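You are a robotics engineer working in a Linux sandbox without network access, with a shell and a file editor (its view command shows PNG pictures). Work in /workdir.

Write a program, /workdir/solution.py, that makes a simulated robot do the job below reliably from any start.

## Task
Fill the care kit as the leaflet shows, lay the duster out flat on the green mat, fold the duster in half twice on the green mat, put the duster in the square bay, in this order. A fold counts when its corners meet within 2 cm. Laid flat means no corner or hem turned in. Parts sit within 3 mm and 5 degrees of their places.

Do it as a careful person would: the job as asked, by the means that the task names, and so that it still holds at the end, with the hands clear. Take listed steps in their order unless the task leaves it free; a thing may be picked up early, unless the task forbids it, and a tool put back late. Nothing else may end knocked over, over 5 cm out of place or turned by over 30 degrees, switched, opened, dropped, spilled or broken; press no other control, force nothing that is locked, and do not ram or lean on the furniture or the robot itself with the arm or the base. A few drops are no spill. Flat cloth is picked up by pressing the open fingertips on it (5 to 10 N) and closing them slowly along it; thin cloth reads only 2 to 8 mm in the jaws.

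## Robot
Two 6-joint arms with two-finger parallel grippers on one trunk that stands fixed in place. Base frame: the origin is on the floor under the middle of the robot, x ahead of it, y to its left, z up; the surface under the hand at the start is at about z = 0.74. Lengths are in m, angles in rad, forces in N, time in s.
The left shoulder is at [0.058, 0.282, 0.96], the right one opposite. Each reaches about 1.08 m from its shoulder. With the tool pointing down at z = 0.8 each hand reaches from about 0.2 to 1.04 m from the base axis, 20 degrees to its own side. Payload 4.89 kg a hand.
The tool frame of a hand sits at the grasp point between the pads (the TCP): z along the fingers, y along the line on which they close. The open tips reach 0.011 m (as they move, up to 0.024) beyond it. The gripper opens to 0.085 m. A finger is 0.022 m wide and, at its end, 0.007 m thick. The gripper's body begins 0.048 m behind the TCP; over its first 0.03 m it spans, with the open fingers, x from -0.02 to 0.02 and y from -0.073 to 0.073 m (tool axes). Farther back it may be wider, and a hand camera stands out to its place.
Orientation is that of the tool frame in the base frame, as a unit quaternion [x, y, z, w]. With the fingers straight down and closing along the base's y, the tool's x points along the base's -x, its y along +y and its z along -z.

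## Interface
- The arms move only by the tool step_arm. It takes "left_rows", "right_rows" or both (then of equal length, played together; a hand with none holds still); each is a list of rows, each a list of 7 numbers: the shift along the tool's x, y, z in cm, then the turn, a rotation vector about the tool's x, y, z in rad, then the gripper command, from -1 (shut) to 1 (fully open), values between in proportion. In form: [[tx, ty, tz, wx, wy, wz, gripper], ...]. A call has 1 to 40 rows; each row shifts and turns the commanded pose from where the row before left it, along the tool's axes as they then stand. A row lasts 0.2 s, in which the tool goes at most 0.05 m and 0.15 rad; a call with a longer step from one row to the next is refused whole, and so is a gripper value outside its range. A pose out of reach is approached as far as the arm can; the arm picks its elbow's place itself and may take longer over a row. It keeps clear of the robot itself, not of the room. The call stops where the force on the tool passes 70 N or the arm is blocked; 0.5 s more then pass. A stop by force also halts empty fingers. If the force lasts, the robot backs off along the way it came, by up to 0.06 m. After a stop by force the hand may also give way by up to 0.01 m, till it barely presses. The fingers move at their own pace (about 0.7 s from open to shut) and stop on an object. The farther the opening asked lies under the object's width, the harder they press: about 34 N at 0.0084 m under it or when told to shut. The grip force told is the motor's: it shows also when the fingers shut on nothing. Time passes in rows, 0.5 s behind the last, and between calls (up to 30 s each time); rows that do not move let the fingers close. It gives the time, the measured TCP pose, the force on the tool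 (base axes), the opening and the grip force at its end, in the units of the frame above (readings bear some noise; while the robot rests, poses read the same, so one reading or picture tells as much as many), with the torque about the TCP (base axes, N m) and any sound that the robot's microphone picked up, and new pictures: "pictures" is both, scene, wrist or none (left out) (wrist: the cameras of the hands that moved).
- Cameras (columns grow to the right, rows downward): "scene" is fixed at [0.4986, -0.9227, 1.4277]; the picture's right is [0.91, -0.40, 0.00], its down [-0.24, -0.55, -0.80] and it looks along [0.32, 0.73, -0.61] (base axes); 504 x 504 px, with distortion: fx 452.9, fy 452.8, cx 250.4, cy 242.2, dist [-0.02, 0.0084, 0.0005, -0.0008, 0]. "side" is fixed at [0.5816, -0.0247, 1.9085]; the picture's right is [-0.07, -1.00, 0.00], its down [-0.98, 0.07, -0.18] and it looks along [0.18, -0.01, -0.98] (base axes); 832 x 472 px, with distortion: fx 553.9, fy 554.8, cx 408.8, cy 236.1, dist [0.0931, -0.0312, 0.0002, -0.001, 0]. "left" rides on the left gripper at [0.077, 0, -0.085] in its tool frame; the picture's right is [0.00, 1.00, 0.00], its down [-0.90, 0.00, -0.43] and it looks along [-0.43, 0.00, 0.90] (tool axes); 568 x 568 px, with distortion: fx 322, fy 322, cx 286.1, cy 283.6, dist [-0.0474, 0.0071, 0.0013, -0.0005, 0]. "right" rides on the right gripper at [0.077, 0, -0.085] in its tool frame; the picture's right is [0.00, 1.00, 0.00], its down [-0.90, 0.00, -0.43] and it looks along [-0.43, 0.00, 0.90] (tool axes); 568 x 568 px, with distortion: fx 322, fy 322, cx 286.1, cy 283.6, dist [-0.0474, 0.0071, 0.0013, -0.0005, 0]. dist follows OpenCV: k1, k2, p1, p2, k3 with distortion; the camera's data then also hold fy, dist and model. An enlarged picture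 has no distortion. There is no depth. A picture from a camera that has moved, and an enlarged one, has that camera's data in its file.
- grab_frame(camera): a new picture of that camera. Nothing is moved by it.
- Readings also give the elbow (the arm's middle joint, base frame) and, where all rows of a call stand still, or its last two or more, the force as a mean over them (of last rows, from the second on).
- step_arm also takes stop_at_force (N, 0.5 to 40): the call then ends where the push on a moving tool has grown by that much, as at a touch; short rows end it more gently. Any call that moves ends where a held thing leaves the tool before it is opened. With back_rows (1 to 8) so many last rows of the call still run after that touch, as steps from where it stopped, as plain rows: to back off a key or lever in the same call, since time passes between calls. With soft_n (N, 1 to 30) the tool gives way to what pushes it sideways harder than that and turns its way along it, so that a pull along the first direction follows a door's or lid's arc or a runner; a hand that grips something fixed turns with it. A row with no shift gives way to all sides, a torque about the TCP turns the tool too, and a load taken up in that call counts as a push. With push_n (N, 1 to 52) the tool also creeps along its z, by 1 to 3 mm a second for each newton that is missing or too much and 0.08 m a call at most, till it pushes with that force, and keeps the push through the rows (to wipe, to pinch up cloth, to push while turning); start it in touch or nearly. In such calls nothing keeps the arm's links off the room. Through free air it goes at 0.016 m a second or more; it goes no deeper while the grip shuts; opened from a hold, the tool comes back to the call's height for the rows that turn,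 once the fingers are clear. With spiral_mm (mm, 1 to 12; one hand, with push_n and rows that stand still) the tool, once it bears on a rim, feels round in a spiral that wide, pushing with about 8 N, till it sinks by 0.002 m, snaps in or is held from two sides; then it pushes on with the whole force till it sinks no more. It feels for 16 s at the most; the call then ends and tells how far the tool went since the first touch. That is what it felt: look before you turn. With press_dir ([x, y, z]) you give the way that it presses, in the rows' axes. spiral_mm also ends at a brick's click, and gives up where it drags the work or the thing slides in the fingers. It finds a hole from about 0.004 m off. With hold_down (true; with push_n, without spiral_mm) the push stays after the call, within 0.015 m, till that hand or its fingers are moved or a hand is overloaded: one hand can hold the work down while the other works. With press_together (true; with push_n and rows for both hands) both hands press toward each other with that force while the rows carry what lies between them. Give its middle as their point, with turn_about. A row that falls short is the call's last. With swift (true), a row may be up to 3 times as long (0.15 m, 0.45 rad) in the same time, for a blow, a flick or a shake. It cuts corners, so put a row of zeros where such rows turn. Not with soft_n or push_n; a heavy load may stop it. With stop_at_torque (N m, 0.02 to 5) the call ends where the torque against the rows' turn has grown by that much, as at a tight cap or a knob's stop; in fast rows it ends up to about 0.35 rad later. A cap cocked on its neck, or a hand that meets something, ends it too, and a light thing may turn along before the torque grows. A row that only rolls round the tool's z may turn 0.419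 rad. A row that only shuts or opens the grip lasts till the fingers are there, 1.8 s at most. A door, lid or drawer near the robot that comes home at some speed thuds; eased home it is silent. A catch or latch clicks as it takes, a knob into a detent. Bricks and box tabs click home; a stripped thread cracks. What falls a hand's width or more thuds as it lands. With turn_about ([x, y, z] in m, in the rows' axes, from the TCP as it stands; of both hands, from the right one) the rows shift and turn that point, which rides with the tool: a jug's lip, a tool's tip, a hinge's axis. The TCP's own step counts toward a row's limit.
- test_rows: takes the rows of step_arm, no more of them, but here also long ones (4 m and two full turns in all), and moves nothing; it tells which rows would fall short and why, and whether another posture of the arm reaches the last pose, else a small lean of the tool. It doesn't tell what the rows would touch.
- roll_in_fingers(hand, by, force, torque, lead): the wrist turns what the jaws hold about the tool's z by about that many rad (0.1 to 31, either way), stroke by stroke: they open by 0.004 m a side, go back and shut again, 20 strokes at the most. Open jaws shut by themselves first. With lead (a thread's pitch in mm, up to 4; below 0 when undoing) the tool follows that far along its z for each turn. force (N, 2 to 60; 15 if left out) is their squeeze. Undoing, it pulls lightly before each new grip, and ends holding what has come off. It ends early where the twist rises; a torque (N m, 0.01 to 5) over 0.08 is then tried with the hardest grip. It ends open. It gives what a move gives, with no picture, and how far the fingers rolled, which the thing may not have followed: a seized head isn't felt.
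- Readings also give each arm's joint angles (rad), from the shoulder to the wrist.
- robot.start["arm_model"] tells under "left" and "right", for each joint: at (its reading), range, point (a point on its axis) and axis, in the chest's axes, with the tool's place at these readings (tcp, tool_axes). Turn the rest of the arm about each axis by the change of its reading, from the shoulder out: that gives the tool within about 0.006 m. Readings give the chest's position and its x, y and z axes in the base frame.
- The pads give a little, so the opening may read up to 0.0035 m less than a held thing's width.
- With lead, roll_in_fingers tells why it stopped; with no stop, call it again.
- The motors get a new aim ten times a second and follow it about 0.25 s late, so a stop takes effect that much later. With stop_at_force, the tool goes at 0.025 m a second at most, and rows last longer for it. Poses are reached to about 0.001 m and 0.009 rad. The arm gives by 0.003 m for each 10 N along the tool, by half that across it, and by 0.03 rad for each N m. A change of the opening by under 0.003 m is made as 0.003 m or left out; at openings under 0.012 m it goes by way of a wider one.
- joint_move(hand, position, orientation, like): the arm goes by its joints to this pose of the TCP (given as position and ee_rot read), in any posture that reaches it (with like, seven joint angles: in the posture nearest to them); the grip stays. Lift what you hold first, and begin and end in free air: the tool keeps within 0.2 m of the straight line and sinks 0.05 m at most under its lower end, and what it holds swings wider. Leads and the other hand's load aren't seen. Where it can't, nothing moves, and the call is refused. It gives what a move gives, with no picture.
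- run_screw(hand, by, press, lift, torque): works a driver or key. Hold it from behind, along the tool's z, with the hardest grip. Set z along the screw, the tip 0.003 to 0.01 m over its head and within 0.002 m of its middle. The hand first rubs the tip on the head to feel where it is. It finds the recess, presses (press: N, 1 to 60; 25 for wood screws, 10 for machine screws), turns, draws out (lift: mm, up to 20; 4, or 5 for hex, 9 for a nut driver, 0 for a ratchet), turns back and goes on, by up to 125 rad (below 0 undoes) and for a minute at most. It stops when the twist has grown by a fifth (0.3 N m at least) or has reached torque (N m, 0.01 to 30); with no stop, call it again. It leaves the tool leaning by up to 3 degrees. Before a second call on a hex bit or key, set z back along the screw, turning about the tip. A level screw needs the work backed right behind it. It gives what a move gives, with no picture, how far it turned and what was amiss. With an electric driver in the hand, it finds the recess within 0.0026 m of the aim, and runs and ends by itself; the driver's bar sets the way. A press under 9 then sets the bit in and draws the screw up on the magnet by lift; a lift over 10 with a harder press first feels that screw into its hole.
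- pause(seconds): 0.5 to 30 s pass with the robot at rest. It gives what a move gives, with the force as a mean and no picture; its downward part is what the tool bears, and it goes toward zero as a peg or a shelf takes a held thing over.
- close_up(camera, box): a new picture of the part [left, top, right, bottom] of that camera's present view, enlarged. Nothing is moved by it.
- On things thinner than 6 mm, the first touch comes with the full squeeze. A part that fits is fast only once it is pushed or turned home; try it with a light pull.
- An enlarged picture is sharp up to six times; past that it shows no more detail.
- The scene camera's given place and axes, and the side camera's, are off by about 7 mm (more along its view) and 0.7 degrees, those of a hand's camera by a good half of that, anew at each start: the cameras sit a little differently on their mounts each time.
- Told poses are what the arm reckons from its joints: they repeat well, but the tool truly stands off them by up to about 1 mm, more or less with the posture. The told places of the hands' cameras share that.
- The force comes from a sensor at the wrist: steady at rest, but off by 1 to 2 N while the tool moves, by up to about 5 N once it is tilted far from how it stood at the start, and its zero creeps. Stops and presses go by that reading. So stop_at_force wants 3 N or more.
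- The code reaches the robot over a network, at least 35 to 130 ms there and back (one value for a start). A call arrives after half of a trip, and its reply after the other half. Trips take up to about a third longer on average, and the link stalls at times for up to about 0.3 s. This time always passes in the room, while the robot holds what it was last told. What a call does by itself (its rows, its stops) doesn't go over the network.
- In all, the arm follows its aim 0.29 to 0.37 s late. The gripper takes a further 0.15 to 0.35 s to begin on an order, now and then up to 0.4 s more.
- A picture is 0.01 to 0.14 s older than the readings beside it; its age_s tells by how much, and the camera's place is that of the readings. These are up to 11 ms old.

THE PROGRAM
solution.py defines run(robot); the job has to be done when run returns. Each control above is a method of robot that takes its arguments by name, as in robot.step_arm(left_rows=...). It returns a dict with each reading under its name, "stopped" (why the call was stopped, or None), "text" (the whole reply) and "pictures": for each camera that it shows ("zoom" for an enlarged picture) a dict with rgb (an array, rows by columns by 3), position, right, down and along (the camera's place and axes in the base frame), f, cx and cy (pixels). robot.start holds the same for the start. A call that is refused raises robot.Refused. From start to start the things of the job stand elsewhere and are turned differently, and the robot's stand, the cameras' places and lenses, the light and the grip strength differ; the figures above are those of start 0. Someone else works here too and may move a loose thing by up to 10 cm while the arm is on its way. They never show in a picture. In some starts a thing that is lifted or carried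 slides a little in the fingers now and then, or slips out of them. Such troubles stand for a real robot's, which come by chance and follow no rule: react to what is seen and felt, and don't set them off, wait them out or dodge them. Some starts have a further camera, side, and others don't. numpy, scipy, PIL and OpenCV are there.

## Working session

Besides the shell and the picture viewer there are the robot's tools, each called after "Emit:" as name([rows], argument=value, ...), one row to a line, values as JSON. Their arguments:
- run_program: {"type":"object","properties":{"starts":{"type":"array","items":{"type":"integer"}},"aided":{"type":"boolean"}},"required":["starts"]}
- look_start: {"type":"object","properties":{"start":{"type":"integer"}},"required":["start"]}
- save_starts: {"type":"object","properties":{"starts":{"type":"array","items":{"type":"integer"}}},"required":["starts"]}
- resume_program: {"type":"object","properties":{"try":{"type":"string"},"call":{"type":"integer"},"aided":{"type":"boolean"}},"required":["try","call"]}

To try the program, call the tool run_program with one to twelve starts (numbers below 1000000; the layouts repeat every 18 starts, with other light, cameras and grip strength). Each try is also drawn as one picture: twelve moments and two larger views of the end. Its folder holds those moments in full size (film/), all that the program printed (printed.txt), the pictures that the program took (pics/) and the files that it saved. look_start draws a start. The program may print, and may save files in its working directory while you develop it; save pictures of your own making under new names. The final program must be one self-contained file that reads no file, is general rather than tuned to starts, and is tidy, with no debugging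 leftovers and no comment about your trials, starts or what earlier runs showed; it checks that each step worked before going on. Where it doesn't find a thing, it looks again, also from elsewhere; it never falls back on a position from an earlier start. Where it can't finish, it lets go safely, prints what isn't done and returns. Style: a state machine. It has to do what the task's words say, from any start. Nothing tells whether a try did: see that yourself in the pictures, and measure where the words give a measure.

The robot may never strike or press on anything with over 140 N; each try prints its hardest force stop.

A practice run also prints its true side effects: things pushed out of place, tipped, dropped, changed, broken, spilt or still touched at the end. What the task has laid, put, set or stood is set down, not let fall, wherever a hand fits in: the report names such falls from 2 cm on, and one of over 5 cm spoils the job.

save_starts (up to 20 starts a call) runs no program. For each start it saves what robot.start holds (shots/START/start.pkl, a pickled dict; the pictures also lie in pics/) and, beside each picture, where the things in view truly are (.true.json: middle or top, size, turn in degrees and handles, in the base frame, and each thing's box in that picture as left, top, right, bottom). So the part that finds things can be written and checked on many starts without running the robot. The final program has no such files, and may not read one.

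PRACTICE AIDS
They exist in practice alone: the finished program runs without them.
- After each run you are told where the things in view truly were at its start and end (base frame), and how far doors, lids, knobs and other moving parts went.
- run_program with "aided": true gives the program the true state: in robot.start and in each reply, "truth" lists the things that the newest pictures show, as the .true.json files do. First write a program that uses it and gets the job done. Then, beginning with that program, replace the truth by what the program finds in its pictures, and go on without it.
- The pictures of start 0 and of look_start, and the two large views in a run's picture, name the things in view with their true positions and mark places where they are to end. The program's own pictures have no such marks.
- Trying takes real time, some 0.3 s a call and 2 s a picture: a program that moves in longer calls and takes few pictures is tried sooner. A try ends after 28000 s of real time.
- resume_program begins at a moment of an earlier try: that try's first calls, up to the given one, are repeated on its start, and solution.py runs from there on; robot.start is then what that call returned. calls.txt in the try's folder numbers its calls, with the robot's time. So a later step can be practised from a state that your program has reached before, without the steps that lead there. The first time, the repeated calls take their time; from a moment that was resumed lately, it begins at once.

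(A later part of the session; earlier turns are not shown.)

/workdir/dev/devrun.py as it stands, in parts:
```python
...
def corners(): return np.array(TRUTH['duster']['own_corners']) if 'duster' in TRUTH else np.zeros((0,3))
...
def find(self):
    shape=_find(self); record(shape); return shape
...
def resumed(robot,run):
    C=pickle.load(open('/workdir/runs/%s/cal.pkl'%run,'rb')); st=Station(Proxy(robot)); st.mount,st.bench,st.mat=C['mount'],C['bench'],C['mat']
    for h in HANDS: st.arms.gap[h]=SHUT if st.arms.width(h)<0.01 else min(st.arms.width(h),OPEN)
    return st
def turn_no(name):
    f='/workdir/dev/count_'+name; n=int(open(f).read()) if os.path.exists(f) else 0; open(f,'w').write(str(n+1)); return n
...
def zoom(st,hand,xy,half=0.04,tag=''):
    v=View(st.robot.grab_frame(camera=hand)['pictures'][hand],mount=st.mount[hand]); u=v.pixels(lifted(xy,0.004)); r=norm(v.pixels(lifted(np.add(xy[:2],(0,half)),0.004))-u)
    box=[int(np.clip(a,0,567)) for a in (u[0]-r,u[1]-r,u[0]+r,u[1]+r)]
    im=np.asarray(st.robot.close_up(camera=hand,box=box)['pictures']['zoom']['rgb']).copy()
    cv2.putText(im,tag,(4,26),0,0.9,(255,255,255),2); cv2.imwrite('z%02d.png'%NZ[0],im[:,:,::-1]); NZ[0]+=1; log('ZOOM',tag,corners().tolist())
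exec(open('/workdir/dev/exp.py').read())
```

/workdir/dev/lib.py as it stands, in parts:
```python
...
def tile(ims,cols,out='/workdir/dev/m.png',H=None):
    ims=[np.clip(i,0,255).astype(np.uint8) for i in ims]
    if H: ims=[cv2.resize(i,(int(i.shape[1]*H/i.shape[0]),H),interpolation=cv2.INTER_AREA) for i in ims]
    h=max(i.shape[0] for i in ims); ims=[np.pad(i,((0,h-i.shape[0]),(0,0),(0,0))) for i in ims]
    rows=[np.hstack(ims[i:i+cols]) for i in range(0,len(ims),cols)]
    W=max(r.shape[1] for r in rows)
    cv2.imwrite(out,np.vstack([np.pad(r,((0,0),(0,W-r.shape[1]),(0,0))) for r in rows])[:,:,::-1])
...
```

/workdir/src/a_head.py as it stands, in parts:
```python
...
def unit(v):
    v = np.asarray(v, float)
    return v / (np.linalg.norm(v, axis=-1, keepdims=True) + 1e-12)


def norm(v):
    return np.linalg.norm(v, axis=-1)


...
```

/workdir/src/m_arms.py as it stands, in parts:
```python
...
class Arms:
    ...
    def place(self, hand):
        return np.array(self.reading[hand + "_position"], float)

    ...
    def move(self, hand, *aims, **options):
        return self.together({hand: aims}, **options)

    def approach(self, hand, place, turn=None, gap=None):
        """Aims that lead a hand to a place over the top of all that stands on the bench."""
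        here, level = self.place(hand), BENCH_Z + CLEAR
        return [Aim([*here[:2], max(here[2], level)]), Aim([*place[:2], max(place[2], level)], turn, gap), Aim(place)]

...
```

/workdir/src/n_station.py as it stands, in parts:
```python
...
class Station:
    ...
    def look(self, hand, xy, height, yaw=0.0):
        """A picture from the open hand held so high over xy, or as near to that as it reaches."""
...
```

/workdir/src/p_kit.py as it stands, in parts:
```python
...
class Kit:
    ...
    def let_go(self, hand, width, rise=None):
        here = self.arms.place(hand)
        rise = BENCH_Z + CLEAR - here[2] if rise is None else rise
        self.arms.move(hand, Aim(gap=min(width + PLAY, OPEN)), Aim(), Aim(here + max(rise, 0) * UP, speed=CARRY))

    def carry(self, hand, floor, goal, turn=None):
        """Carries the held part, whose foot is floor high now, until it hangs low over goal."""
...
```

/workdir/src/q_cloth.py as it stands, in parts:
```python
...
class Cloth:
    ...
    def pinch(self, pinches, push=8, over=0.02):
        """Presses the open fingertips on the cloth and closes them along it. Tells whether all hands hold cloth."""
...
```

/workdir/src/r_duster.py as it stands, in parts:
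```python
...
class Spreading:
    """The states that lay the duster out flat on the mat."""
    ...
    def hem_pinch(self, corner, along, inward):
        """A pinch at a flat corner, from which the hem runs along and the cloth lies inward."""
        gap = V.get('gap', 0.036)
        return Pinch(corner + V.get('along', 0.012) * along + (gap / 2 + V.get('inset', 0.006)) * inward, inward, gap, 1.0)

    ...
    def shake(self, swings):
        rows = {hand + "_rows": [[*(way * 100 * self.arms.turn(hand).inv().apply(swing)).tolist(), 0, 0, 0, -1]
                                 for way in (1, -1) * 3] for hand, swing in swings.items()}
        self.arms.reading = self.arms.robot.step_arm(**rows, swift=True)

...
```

```bash
cd /workdir; cat > dev/z.py <<'E'
exec(open('/workdir/dev/lib.py').read())
F=[f for r in sys.argv[3:] for f in sorted(glob.glob('/workdir/runs/%s_*/[zs][0-9]*.png'%r),key=os.path.getmtime)]
tile([cv2.imread(f)[:,:,::-1] for f in F],int(sys.argv[1]),H=int(sys.argv[2]))
E
python dev/z.py 4 400 019; grep 'ZOOM\|SHAPE' runs/019*/log.txt | cut -c1-250
```

```text
SHAPE 0  area 0.961 open 0.98 top 0.752 box [0.7643, 0.0331, -0.013] [0.2889, 0.2966] corners [[0.622, 0.183, 0.741], [0.638, -0.095, 0.741], [0.907, -0.117, 0.741], [0.908, 0.176, 0.743]]
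ZOOM above [[0.622, 0.183, 0.741], [0.638, -0.095, 0.741], [0.907, -0.117, 0.741], [0.908, 0.176, 0.743]]
ZOOM side [[0.622, 0.183, 0.741], [0.638, -0.095, 0.741], [0.907, -0.117, 0.741], [0.908, 0.176, 0.743]]
ZOOM lifted [[0.602, 0.149, 0.741], [0.685, -0.055, 0.741], [0.878, -0.142, 0.743], [0.893, 0.152, 0.744]]
ZOOM dragged [[0.6, 0.153, 0.741], [0.697, -0.051, 0.741], [0.881, -0.142, 0.741], [0.893, 0.152, 0.744]]
ZOOM after [[0.594, 0.148, 0.741], [0.714, -0.033, 0.744], [0.873, -0.151, 0.741], [0.884, 0.143, 0.743]]
SHAPE 1  area 0.807 open 0.82 top 0.767 box [0.7385, 0.0027, -0.026] [0.2842, 0.2939] corners [[0.594, 0.148, 0.741], [0.714, -0.033, 0.744], [0.873, -0.151, 0.741], [0.884, 0.143, 0.743]]
```

View /workdir/dev/m.png

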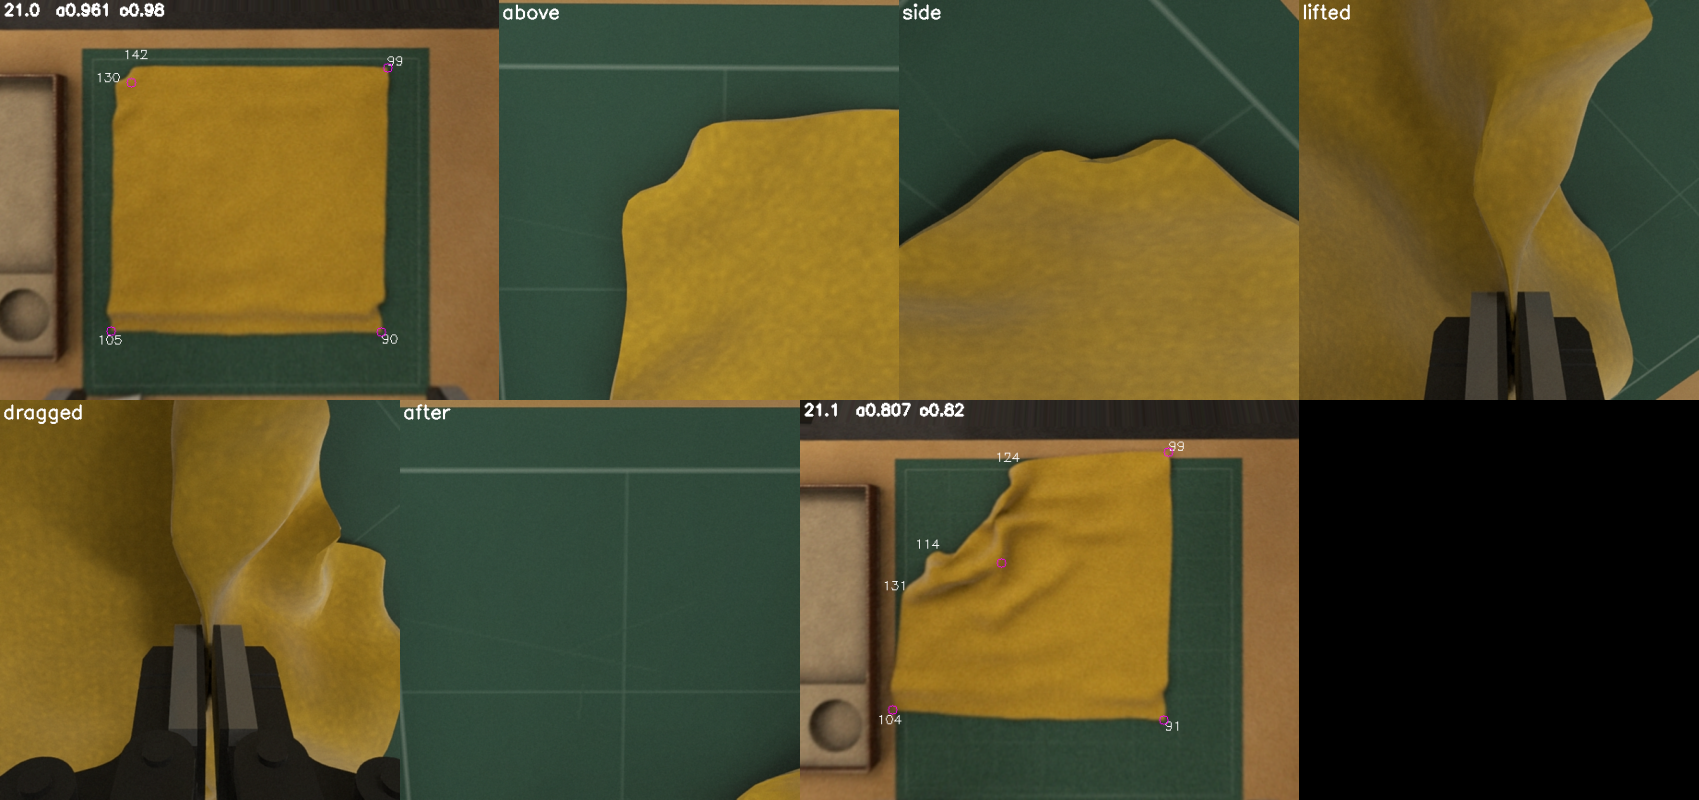

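```bash
cd /workdir && cat > dev/exp.py <<'E'
def rub(st,cl,hand,a,b,push,yaw,speed=0.03):
    A=st.arms; cl.yaw[hand]=yaw; aim=cl.aim(hand,a,0.015)
    A.move(hand,*A.approach(hand,aim.place,aim.turn,SHUT),cl.aim(hand,a,0.005))
    A.move(hand,Aim(rows=3),push_n=push)
    A.move(hand,Aim(A.place(hand)+np.append(np.subtract(b,a),0),speed=speed),push_n=push)
    A.move(hand,Aim(A.place(hand)+0.05*UP))
def run(robot):
    n=turn_no('a')
    st=resumed(robot,'018_start21'); sp=Spreading(st,None); cl=sp.cloth; A=st.arms
    K=np.array([[0.622, 0.183], [0.638, -0.095], [0.907, -0.117], [0.908, 0.176]]); k=K[1]; d=unit([1,1])
    if n==0:
        rub(st,cl,'right',k-0.008*d,k+0.025*d,3,-np.pi/4)
        st.look('right',k,0.12); zoom(st,'right',k,0.06,tag='rub in')
    if n==1:
        P={h:sp.hem_pinch(K[i],np.array([0,-SIDE[h]]),np.array([-1.,0])) for h,i in (('left',3),('right',2))}
        cl.pinch(P); cl.carry({h:[(p.xy,0.08),((0.7,p.xy[1]),0.36)] for h,p in P.items()})
        def pic(tag):
            r=st.robot.close_up(camera='scene',box=[100,60,340,300]); im=np.asarray(r['pictures']['zoom']['rgb']); cv2.imwrite('z%02d.png'%NZ[0],im[:,:,::-1]); NZ[0]+=1
            st.robot.grab_frame(camera='scene'); log('ZOOM',tag,corners().tolist(),norm(corners()-np.roll(corners(),1,0)))
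        pic('hang')
        sp.shake({h:(0.08,0,0) for h in HANDS}); pic('shaken')
        sp.shake({h:(0,0,0.1) for h in HANDS}); pic('shaken z')
E
rm -f dev/count_a
```

```text
(no output)
```

Emit:
resume_program(try="018_start21", call=124, aided=true)

```text
start 21: the program ran to its end; ended at 336 s after 9 calls; force stops 0; side effects: none; picture: runs/020_start21/film.png
truly, at the start (base frame, m): wax tin middle [0.725, 0.244, 0.753], turned -62.0 degrees; horsehair brush middle [0.645, 0.254, 0.756], turned 6.0 degrees; balm bottle middle [0.671, 0.442, 0.779], turned -17.0 degrees; edge slicker middle [0.757, 0.354, 0.771], turned 117.0 degrees; duster middle [0.907, 0.333, 0.762], its own corners [[0.869, 0.446, 0.741], [0.887, 0.329, 0.741], [0.985, 0.302, 0.742], [0.839, 0.326, 0.741]], 18% lying open; green mat top [0.79, 0.04, 0.74], turned -90.0 degrees; square bay top [0.738, -0.27, 0.745], turned -90.0 degrees; care kit tray middle [0.78, -0.27, 0.751], turned -90.0 degrees
truly, at the end (base frame, m): wax tin middle [0.619, 0.656, 0.753], turned 19.0 degrees; horsehair brush middle [0.69, 0.659, 0.756], turned -180.0 degrees; balm bottle middle [0.76, 0.659, 0.779], turned 73.0 degrees; edge slicker middle [0.831, 0.658, 0.771], turned -153.0 degrees; duster middle [0.767, 0.033, 0.742], its own corners [[0.622, 0.183, 0.741], [0.642, -0.092, 0.741], [0.907, -0.117, 0.741], [0.908, 0.176, 0.743]], 97% lying open; green mat top [0.79, 0.04, 0.74], turned -90.0 degrees; square bay top [0.738, -0.27, 0.745], turned -90.0 degrees; care kit tray middle [0.78, -0.27, 0.751], turned -90.0 degrees; door lever middle [0.389, 0.822, 1.021], turned to -0.0 degrees (shut 0.0, open 40.0)
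truly, parts that move: door lever turns from 0 (shut) to 40 (open) degrees: -0 at the start, -0 to -0 on the way, -0 at the end
```

Emit:
resume_program(try="018_start21", call=124, aided=true)

```text
start 21: the program ran to its end; ended at 345 s after 13 calls; force stops 0; side effects: care cloth is still touched; picture: runs/021_start21/film.png
truly, at the start (base frame, m): wax tin middle [0.725, 0.244, 0.753], turned -62.0 degrees; horsehair brush middle [0.645, 0.254, 0.756], turned 6.0 degrees; balm bottle middle [0.671, 0.442, 0.779], turned -17.0 degrees; edge slicker middle [0.757, 0.354, 0.771], turned 117.0 degrees; duster middle [0.907, 0.333, 0.762], its own corners [[0.869, 0.446, 0.741], [0.887, 0.329, 0.741], [0.985, 0.302, 0.742], [0.839, 0.326, 0.741]], 18% lying open; green mat top [0.79, 0.04, 0.74], turned -90.0 degrees; square bay top [0.738, -0.27, 0.745], turned -90.0 degrees; care kit tray middle [0.78, -0.27, 0.751], turned -90.0 degrees
truly, at the end (base frame, m): wax tin middle [0.619, 0.656, 0.753], turned 19.0 degrees; horsehair brush middle [0.69, 0.659, 0.756], turned -180.0 degrees; balm bottle middle [0.76, 0.659, 0.779], turned 73.0 degrees; edge slicker middle [0.831, 0.658, 0.771], turned -153.0 degrees; duster middle [0.699, 0.035, 0.986], its own corners [[0.689, 0.184, 0.849], [0.702, -0.097, 0.856], [0.706, -0.115, 1.082], [0.722, 0.166, 1.089]], 10% lying open; green mat top [0.79, 0.04, 0.74], turned -90.0 degrees; square bay top [0.738, -0.27, 0.745], turned -90.0 degrees; care kit tray middle [0.78, -0.27, 0.751], turned -90.0 degrees
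```

```bash
cd /workdir; python dev/z.py 4 450 020 021; grep -h 'ZOOM\|SHAPE' runs/02[01]*/log.txt | cut -c1-250
```

```text
ZOOM rub in [[0.622, 0.183, 0.741], [0.642, -0.092, 0.741], [0.907, -0.117, 0.741], [0.908, 0.176, 0.743]]
ZOOM hang [[0.705, 0.184, 0.848], [0.73, -0.095, 0.859], [0.706, -0.115, 1.081], [0.722, 0.166, 1.087]] [0.2403 0.2803 0.2242 0.2815]
ZOOM shaken [[0.691, 0.185, 0.848], [0.689, -0.099, 0.856], [0.706, -0.115, 1.082], [0.723, 0.166, 1.087]] [0.2419 0.2841 0.2272 0.2816]
ZOOM shaken z [[0.689, 0.184, 0.849], [0.704, -0.097, 0.857], [0.706, -0.115, 1.082], [0.722, 0.166, 1.089]] [0.2429 0.2815 0.2257 0.2815]
```

View /workdir/dev/m.png

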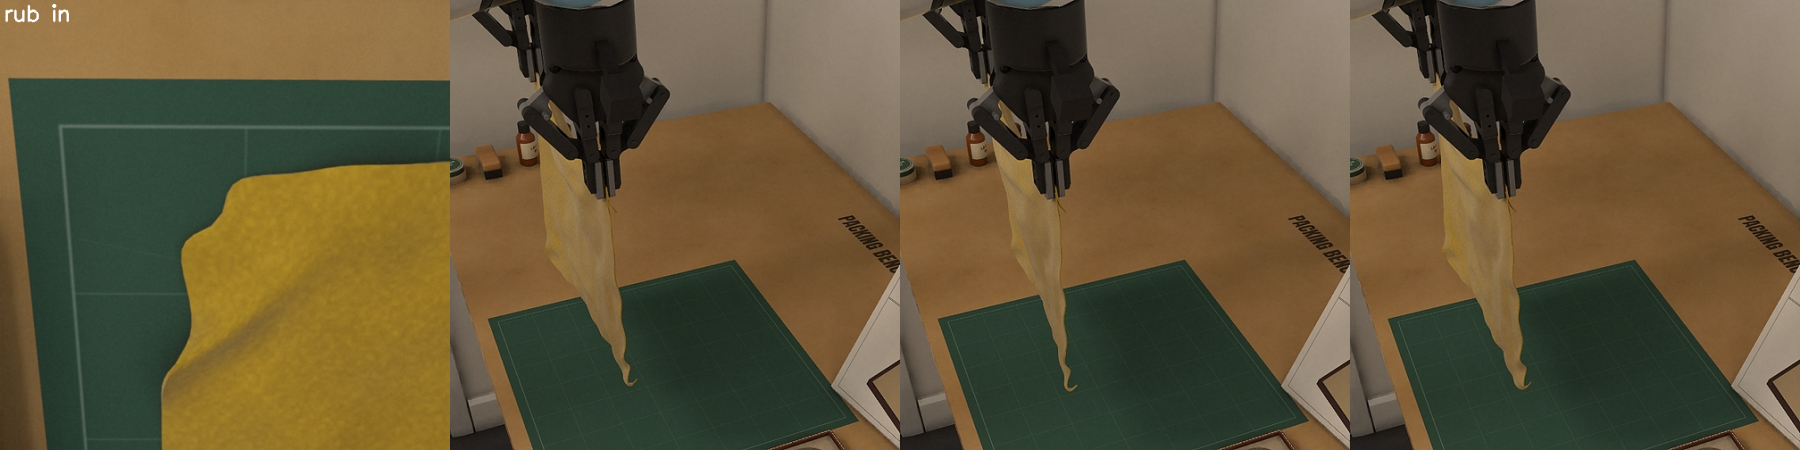

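```bash
cd /workdir && python - <<'E'
s=open('dev/exp.py').read()
s=s[:s.index('    if n==0')]+'''    P={h:Pinch(K[i]+(-0.024,-SIDE[h]*0.036),np.array([-1.,0]),0.036,1.0) for h,i in (('left',3),('right',2))}
    cl.pinch(P); cl.carry({h:[(p.xy,0.08),((0.88,p.xy[1]),0.30),((0.90,p.xy[1]),0.26),((0.66,p.xy[1]),0.04),((0.64,p.xy[1]),0.015)] for h,p in P.items()})
    cl.let_go(P); sp.last_seen=sp.home; sp.find()
    k=corners()[1,:2]; d=unit([1,-1])
    st.look('right',k,0.12); zoom(st,'right',k,0.05,tag='flipped')
    for i in range(2):
        k=corners()[1,:2]
        rub(st,cl,'right',k-0.03*d,k+0.02*d,(3,8)[i],np.pi/4,0.02)
        st.look('right',k,0.12); zoom(st,'right',k,0.05,tag='wiped')
    k=corners()[0,:2]; k=corners()[3,:2]
    st.look('left',k,0.12); zoom(st,'left',k,0.05,tag='held 3')
    sp.find()
'''
open('dev/exp.py','w').write(s)
E
```

```text
(no output)
```

Emit:
resume_program(try="018_start21", call=124, aided=true)

```text
start 21: the program ran to its end; ended at 400 s after 43 calls; force stops 0; side effects: none; picture: runs/022_start21/film.png
truly, at the start (base frame, m): wax tin middle [0.725, 0.244, 0.753], turned -62.0 degrees; horsehair brush middle [0.645, 0.254, 0.756], turned 6.0 degrees; balm bottle middle [0.671, 0.442, 0.779], turned -17.0 degrees; edge slicker middle [0.757, 0.354, 0.771], turned 117.0 degrees; duster middle [0.907, 0.333, 0.762], its own corners [[0.869, 0.446, 0.741], [0.887, 0.329, 0.741], [0.985, 0.302, 0.742], [0.839, 0.326, 0.741]], 18% lying open; green mat top [0.79, 0.04, 0.74], turned -90.0 degrees; square bay top [0.738, -0.27, 0.745], turned -90.0 degrees; care kit tray middle [0.78, -0.27, 0.751], turned -90.0 degrees
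truly, at the end (base frame, m): wax tin middle [0.619, 0.656, 0.753], turned 19.0 degrees; horsehair brush middle [0.69, 0.659, 0.756], turned -180.0 degrees; balm bottle middle [0.76, 0.659, 0.779], turned 73.0 degrees; edge slicker middle [0.831, 0.658, 0.771], turned -153.0 degrees; duster middle [0.806, -0.026, 0.743], its own corners [[0.895, 0.107, 0.741], [0.904, -0.144, 0.741], [0.705, -0.164, 0.756], [0.729, 0.118, 0.754]], 80% lying open; green mat top [0.79, 0.04, 0.74], turned -90.0 degrees; square bay top [0.738, -0.27, 0.745], turned -90.0 degrees; care kit tray middle [0.78, -0.27, 0.751], turned -90.0 degrees; care kit leaflet middle [1.107, -0.275, 0.873], turned -80.0 degrees; door lever middle [0.389, 0.822, 1.021], turned to -0.0 degrees (shut 0.0, open 40.0)
truly, parts that move: door lever turns from 0 (shut) to 40 (open) degrees: -0 at the start, -0 to -0 on the way, -0 at the end
```

```bash
cd /workdir; python dev/z.py 3 420 022; grep -h 'ZOOM\|SHAPE\|rub' runs/022*/log.txt | cut -c1-200
```

```text
SHAPE 0  area 0.794 open 0.79 top 0.762 box [0.7427, 0.0326, 0.0127] [0.2446, 0.2945] corners [[0.831, 0.17, 0.741], [0.843, -0.072, 0.741], [0.65, -0.117, 0.749], [0.665, 0.172, 0.748]]
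ZOOM flipped [[0.831, 0.17, 0.741], [0.843, -0.072, 0.741], [0.65, -0.117, 0.749], [0.665, 0.172, 0.748]]
   #18 t=363/130 rub  r[0.8219, -0.0507, 0.7692] F[0.1, -0.3, -0.4] w0.0 
   #19 t=364/136 rub {'push_n': 3} r[0.8222, -0.0509, 0.7655] F[0.4, -0.8, 0.0] w0.0 
   #20 t=368/153 rub {'push_n': 3} r[0.8567, -0.0861, 0.7649] F[-0.8, 0.5, 2.5] w0.0 
   #21 t=369/157 rub  r[0.8562, -0.0854, 0.8134] F[-0.2, -1.3, -0.6] w0.0 
ZOOM wiped [[0.859, 0.139, 0.741], [0.874, -0.111, 0.741], [0.676, -0.145, 0.749], [0.69, 0.145, 0.753]]
   #26 t=375/172 rub  r[0.8531, -0.0897, 0.7697] F[-0.3, -1.2, -0.3] w0.0 
   #27 t=376/179 rub {'push_n': 8} r[0.8534, -0.0897, 0.7647] F[-2.5, -1.6, 10.3] w0.0 
   #28 t=380/197 rub {'push_n': 8} r[0.8877, -0.1232, 0.7647] F[-1.9, 2.0, 9.0] w0.0 
   #29 t=381/203 rub  r[0.8878, -0.1246, 0.8102] F[0.2, -0.6, -1.1] w0.0 
ZOOM wiped [[0.895, 0.107, 0.741], [0.904, -0.144, 0.741], [0.705, -0.164, 0.756], [0.729, 0.118, 0.754]]
ZOOM held 3 [[0.895, 0.107, 0.741], [0.904, -0.144, 0.741], [0.705, -0.164, 0.756], [0.729, 0.118, 0.754]]
SHAPE 1  area 0.796 open 0.8 top 0.758 box [0.8082, -0.0218, -0.0309] [0.247, 0.2859] corners [[0.895, 0.107, 0.741], [0.904, -0.144, 0.741], [0.705, -0.164, 0.756], [0.729, 0.118, 0.754]]
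```

View /workdir/dev/m.png

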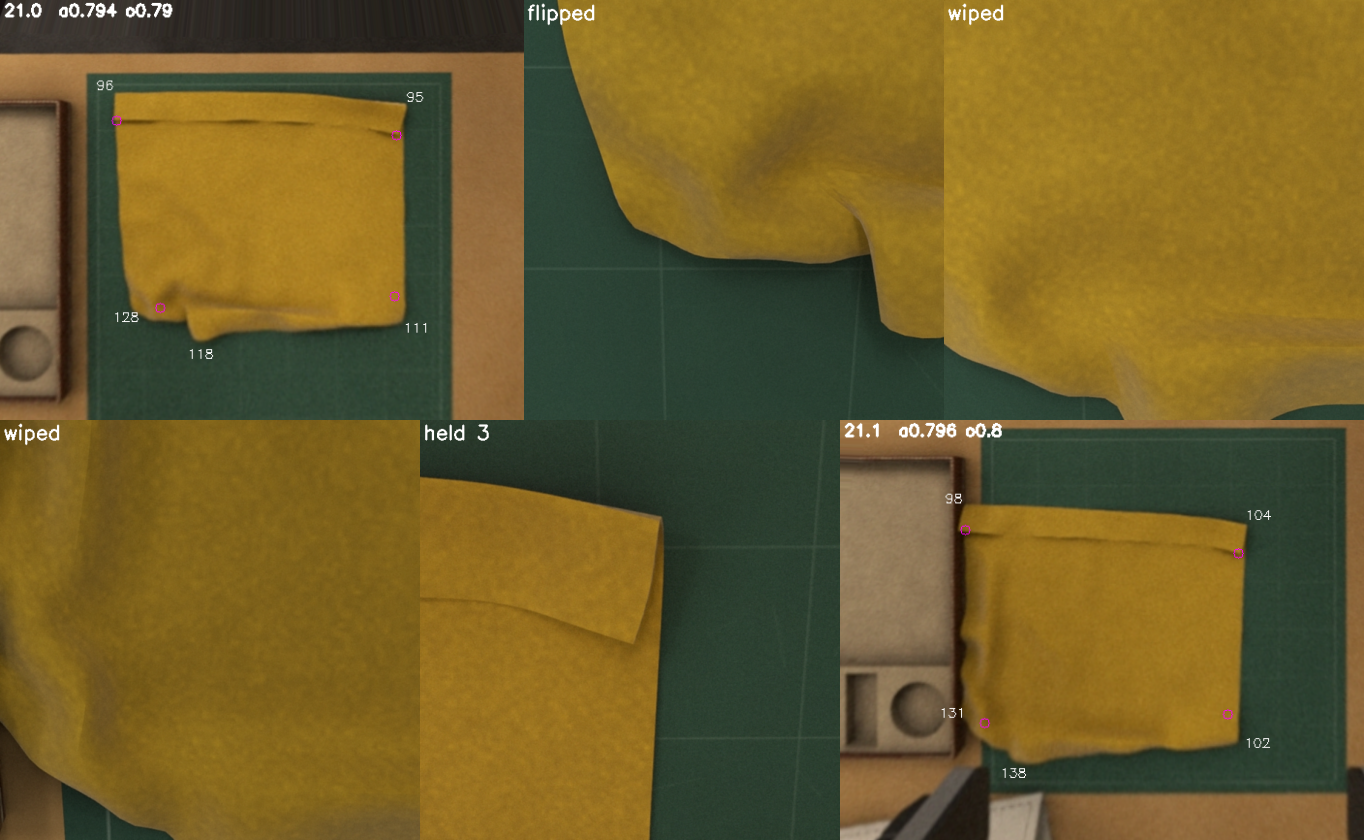

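```bash
cd /workdir; ls -la . src dev; wc -l src/*.py dev/*.py
```

```text
.:
total 36
drwxr-xr-x  8 agent agent 4096 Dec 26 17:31 .
drwxr-xr-x 22 root  root  4096 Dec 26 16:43 ..
drwxr-xr-x  3 agent agent 4096 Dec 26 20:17 dev
drwxr-xr-x  2 agent agent 4096 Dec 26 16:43 pics
drwxr-xr-x 71 agent agent 4096 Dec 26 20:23 runs
drwxr-xr-x 20 agent agent 4096 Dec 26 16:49 shots
-rw-r--r--  1 agent agent   44 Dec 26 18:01 solution.py
drwxr-xr-x  2 agent agent 4096 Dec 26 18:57 src
drwxr-xr-x  3 agent agent 4096 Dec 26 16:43 start0

dev:
total 12860
drwxr-xr-x 3 agent agent    4096 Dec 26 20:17 .
drwxr-xr-x 8 agent agent    4096 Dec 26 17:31 ..
drwxr-xr-x 2 agent agent    4096 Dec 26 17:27 __pycache__
-rw-r--r-- 1 agent agent    2579 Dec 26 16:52 base.py
-rw-r--r-- 1 agent agent       1 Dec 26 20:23 count_a
-rw-r--r-- 1 agent agent    6129 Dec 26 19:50 devrun.py
-rw-r--r-- 1 agent agent    1306 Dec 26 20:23 exp.py
-rw-r--r-- 1 agent agent    1627 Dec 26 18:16 lib.py
-rw-r--r-- 1 agent agent 1322061 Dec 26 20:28 m.png
-rw-r--r-- 1 agent agent 2097701 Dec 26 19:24 m2.png
-rw-r--r-- 1 agent agent    5958 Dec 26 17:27 mo.py
-rw-r--r-- 1 agent agent     641 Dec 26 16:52 mont.py
-rw-r--r-- 1 agent agent    2569 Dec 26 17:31 mounts.pkl
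-rw-r--r-- 1 agent agent     712 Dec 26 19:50 pinches.py
-rw-r--r-- 1 agent agent     568 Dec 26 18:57 sheet.py
-rwxr-xr-x 1 agent agent     247 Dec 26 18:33 show.sh
-rw-r--r-- 1 agent agent 3220656 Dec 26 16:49 side0.png
-rw-r--r-- 1 agent agent 3195558 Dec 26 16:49 side1.png
-rw-r--r-- 1 agent agent 3186713 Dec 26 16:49 side2.png
-rwxr-xr-x 1 agent agent     348 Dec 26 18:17 sum.sh
-rw-r--r-- 1 agent agent     748 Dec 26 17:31 t_cal.py
-rw-r--r-- 1 agent agent    2515 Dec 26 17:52 t_paint.py
-rw-r--r-- 1 agent agent    1302 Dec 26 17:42 t_parts.py
-rw-r--r-- 1 agent agent    1144 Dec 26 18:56 t_shape.py
-rw-r--r-- 1 agent agent    2163 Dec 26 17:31 t_tray.py
-rw-r--r-- 1 agent agent    1273 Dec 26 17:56 t_tray2.py
-rw-r--r-- 1 agent agent    1356 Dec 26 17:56 t_tray3.py
-rw-r--r-- 1 agent agent     344 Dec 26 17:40 v1.py
-rw-r--r-- 1 agent agent     836 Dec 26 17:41 v2.py
-rw-r--r-- 1 agent agent    1245 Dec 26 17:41 v3.py
-rw-r--r-- 1 agent agent     831 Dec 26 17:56 v4.py
-rw-r--r-- 1 agent agent     720 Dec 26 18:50 v5.py
-rw-r--r-- 1 agent agent     183 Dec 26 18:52 v6.py
-rw-r--r-- 1 agent agent     813 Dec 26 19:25 v7.py
-rw-r--r-- 1 agent agent     235 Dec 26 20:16 z.py

src:
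total 88
drwxr-xr-x 2 agent agent  4096 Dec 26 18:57 .
drwxr-xr-x 8 agent agent  4096 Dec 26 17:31 ..
-rw-r--r-- 1 agent agent  2715 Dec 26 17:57 a_head.py
-rw-r--r-- 1 agent agent  9420 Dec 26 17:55 b_view.py
-rw-r--r-- 1 agent agent  6445 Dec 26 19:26 c_parts.py
-rw-r--r-- 1 agent agent  3574 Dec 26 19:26 d_tray.py
-rw-r--r-- 1 agent agent  3233 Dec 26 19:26 e_shape.py
-rw-r--r-- 1 agent agent  4062 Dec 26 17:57 m_arms.py
-rw-r--r-- 1 agent agent  3039 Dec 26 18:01 n_station.py
-rw-r--r-- 1 agent agent 15993 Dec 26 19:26 p_kit.py
-rw-r--r-- 1 agent agent  4390 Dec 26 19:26 q_cloth.py
-rw-r--r-- 1 agent agent  8603 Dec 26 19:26 r_duster.py
-rw-r--r-- 1 agent agent   554 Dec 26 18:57 y_run.py
   88 src/a_head.py
  209 src/b_view.py
  122 src/c_parts.py
   69 src/d_tray.py
   72 src/e_shape.py
   93 src/m_arms.py
   67 src/n_station.py
  318 src/p_kit.py
   81 src/q_cloth.py
  163 src/r_duster.py
   22 src/y_run.py
   49 dev/base.py
  105 dev/devrun.py
   22 dev/exp.py
   24 dev/lib.py
   98 dev/mo.py
   14 dev/mont.py
   11 dev/pinches.py
   11 dev/sheet.py
   14 dev/t_cal.py
   36 dev/t_paint.py
   17 dev/t_parts.py
   17 dev/t_shape.py
   33 dev/t_tray.py
   23 dev/t_tray2.py
   22 dev/t_tray3.py
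    7 dev/v1.py
   12 dev/v2.py
   23 dev/v3.py
   15 dev/v4.py
    9 dev/v5.py
    3 dev/v6.py
   11 dev/v7.py
    3 dev/z.py
 1883 total
```

```bash
cd /workdir; cat src/a_head.py src/m_arms.py src/n_station.py
```

```text
"""Fills the leather care kit, then spreads, folds and packs the duster.

The job is a state machine (see Job.run). Every state looks before it acts, checks its own
result and names the state that follows. All places come from the hand cameras, which are
first calibrated on the edges of the green mat.
"""
from collections import Counter, namedtuple

import cv2
import numpy as np
from scipy import ndimage
from scipy.optimize import least_squares
from scipy.spatial.transform import Rotation as Rot

HANDS = ("left", "right")
SIDE = {"left": 1.0, "right": -1.0}
UP = np.array([0.0, 0.0, 1.0])

BENCH_Z = 0.74
MAT_SIDE = 0.38
DUSTER_SIDE = 0.30


# ---------------------------------------------------------------- geometry

def unit(v):
    v = np.asarray(v, float)
    return v / (np.linalg.norm(v, axis=-1, keepdims=True) + 1e-12)


def norm(v):
    return np.linalg.norm(v, axis=-1)


def heading(angle):
    return np.array([np.cos(angle), np.sin(angle)])


def bearing(v):
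    return float(np.arctan2(v[1], v[0]))


def across(v):
    """The plane vector v turned a quarter turn to the left."""
    v = np.asarray(v, float)
    return np.stack([-v[..., 1], v[..., 0]], -1)


def wrap(angle, period=2 * np.pi):
    return (angle + period / 2) % period - period / 2


def lifted(xy, height=0.0):
    """Plane points as space points, so high over the bench."""
    xy = np.asarray(xy, float)[..., :2]
    return np.concatenate([xy, np.full(xy.shape[:-1] + (1,), BENCH_Z + height)], -1)


def placed(local, pose):
    """Points given in a thing's own plane frame, for the thing at pose (x, y, yaw)."""
    local = np.asarray(local, float)
    ahead = heading(pose[2])
    return np.asarray(pose[:2]) + local[..., :1] * ahead + local[..., 1:2] * across(ahead)


def box_outline(half_x, half_y, count, trim=0.0):
    """Points on a centred rectangle, and their outward normals."""
    run = np.linspace(-1, 1, count)[:, None]
    points, normals = [], []
    for normal, out, along in (((1, 0), half_x, half_y), ((-1, 0), half_x, half_y),
                               ((0, 1), half_y, half_x), ((0, -1), half_y, half_x)):
        points.append(np.multiply(normal, out) + run * across(normal) * (along - trim))
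        normals.append(np.tile(normal, (count, 1)))
    return np.concatenate(points), np.concatenate(normals).astype(float)


def ring(count):
    angles = np.arange(count) * 2 * np.pi / count
    return np.stack([np.cos(angles), np.sin(angles)], -1)


def gap_to_segment(point, a, b):
    share = np.clip(np.sum((point - a) * (b - a), -1) / (np.sum((b - a) ** 2) + 1e-12), 0, 1)
    return norm(point - a - np.multiply.outer(share, b - a))


class Trouble(Exception):
    """A step cannot be done."""


# ---------------------------------------------------------------- moving the hands

OPEN, SHUT = 0.085, 0.0
TRAVEL, CARRY, CREEP = 0.22, 0.09, 0.02
CLEAR = 0.135
ARM_FOOT = {hand: np.array([0.06, 0.42 * SIDE[hand]]) for hand in HANDS}

# A waypoint. What is None stays as it is; gap is the opening asked from its first row on.
Aim = namedtuple("Aim", "place turn gap speed rows", defaults=(None, None, None, TRAVEL, 1))


def tool(yaw=0.0, lean=(0.0, 0.0)):
    """Fingers down and turned by yaw, then leaned so that the tips point toward lean, by its length."""
    return Rot.from_rotvec([lean[1], -lean[0], 0]) * Rot.from_euler("z", yaw) * Rot.from_quat([0, 1, 0, 0])


def tip_reach(gap):
    """How far the fingertips stand beyond the TCP at this opening."""
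    return np.interp(gap, (0.03, 0.045, 0.06, OPEN), (0.0245, 0.023, 0.0195, 0.0105))


def stretch_of(hand, xy):
    return norm(np.asarray(xy)[..., :2] - ARM_FOOT[hand])


class Arms:
    """Plays waypoints given in the base frame, and keeps the latest readings."""

    def __init__(self, robot):
        self.robot = robot
        self.reading = robot.start
        self.gap = dict.fromkeys(HANDS, OPEN)

    def place(self, hand):
        return np.array(self.reading[hand + "_position"], float)

    def turn(self, hand):
        return Rot.from_quat(self.reading[hand + "_ee_rot"])

    def width(self, hand):
        return self.reading[hand + "_gripper_width"]

    def force(self, hand):
        return np.array(self.reading[hand + "_wrist_force"], float)

    def rows(self, paths):
        """The rows of step_arm for each hand's list of aims; the lists are played together."""
        at = {hand: (self.place(hand), self.turn(hand)) for hand in paths}
        rows = {hand: [] for hand in paths}
        for aims in zip(*paths.values()):
            legs, count = {}, 1
            for hand, aim in zip(paths, aims):
                place, turn = at[hand]
                at[hand] = (place if aim.place is None else np.asarray(aim.place, float),
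                            turn if aim.turn is None else aim.turn)
                self.gap[hand] = self.gap[hand] if aim.gap is None else aim.gap
                shift, twist = at[hand][0] - place, (turn.inv() * at[hand][1]).as_rotvec()
                legs[hand] = turn, shift, twist
                count = max(count, aim.rows, int(np.ceil(max(norm(shift) / aim.speed * 5, norm(twist) / 0.14))))
            for hand, (turn, shift, twist) in legs.items():
                grip = np.clip(2 * self.gap[hand] / OPEN - 1, -1, 1)
                for row in range(count):
                    step = (turn * Rot.from_rotvec(twist * row / count)).inv().apply(shift * 100 / count)
                    rows[hand].append([float(v) for v in (*step, *(twist / count), grip)])
        return rows

    def together(self, paths, **options):
        """Moves the hands. Tells whether all rows were played."""
        rows = self.rows(paths)
        for first in range(0, max(map(len, rows.values())), 40):
            part = {hand + "_rows": rows[hand][first:first + 40] for hand in rows}
            self.reading = self.robot.step_arm(**part, **options)
            if self.reading["stopped"]:
                return False
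        return True

    def move(self, hand, *aims, **options):
        return self.together({hand: aims}, **options)

    def approach(self, hand, place, turn=None, gap=None):
        """Aims that lead a hand to a place over the top of all that stands on the bench."""
        here, level = self.place(hand), BENCH_Z + CLEAR
        return [Aim([*here[:2], max(here[2], level)]), Aim([*place[:2], max(place[2], level)], turn, gap), Aim(place)]

    def settle(self, hand, place, turn, tolerance):
        """Corrects the hand's pose until the readings agree with it."""
        for _ in range(5):
            if norm((self.place(hand) - place)[:2]) < tolerance and (self.turn(hand).inv() * turn).magnitude() < 0.006:
                break
            if not self.move(hand, Aim(place, turn), Aim()):
                break


# ---------------------------------------------------------------- looking round the bench

class Station:
    """The hands with their cameras, and the place of the mat that all else is reckoned from."""

    def __init__(self, robot):
        self.robot = robot
        self.arms = Arms(robot)
        self.mount = dict.fromkeys(HANDS)
        self.bench = dict.fromkeys(HANDS)
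        self.mat = None

    def on_mat(self, ahead, left):
        return placed((ahead, left), self.mat)

    def snap(self, hand):
        picture = self.robot.grab_frame(camera=hand)["pictures"][hand]
        return View(picture, mount=self.mount[hand], bench=self.bench[hand])

    def look(self, hand, xy, height, yaw=0.0):
        """A picture from the open hand held so high over xy, or as near to that as it reaches."""
        out = np.asarray(xy, float) - ARM_FOOT[hand]
        out *= min(1.0, np.interp(height, (0.13, 0.33, 0.41), (0.89, 0.835, 0.785)) / norm(out))
        place = lifted(ARM_FOOT[hand] + out, height)
        self.make_room(hand, place)
        self.arms.move(hand, *self.arms.approach(hand, place, tool(yaw), OPEN), Aim())
        return self.snap(hand)

    def rest_place(self, hand):
        side = 0.0 if self.mat is None else self.mat[1]
        return np.array([0.62, side + 0.40 * SIDE[hand], BENCH_Z + 0.24])

    def rest(self, *hands):
        self.arms.together({h: self.arms.approach(h, self.rest_place(h), tool()) for h in hands})

    def make_room(self, hand, place):
        """Takes the other hand out of the way of a hand that is to go to place."""
        other = HANDS[hand == "left"]
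        if (place[1] - self.arms.place(other)[1]) * SIDE[hand] < 0.33:
            self.rest(other)

    def find_mat(self):
        pictures = self.robot.start["pictures"]
        views = [View(picture, on_hand=name in HANDS) for name, picture in pictures.items()]
        for hand, side in (("right", -0.15), ("left", 0.15), ("right", -0.45), ("left", 0.45)):
            self.mat = spot_mat(views)
            if self.mat is not None:
                return
            views.append(self.look(hand, (0.7, side), 0.3))
        raise Trouble("the green mat is not to be seen")

    def calibrate(self, hand):
        """Finds how the hand's camera sits, from three views of the mat's edges."""
        side, views = SIDE[hand], []
        for shift in (0.0, 0.04):
            for ahead, left, height, yaw in ((-0.04, 0.06, 0.30, 0.0), (-0.05, 0.10, 0.26, -1.57),
                                             (-0.09, 0.14, 0.15, 0.7)):
                views.append(self.look(hand, self.on_mat(ahead - shift, side * left), height + shift, side * yaw))
            fit = fit_mat(views, self.mat)
            if fit is not None:
                self.mat, self.mount[hand] = fit
                rgb = np.concatenate([view.rgb for view in views])
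                self.bench[hand] = np.median(tones(rgb[is_wood(rgb)]), 0)
                return
        raise Trouble("the %s camera does not show the edges of the mat" % hand)
```

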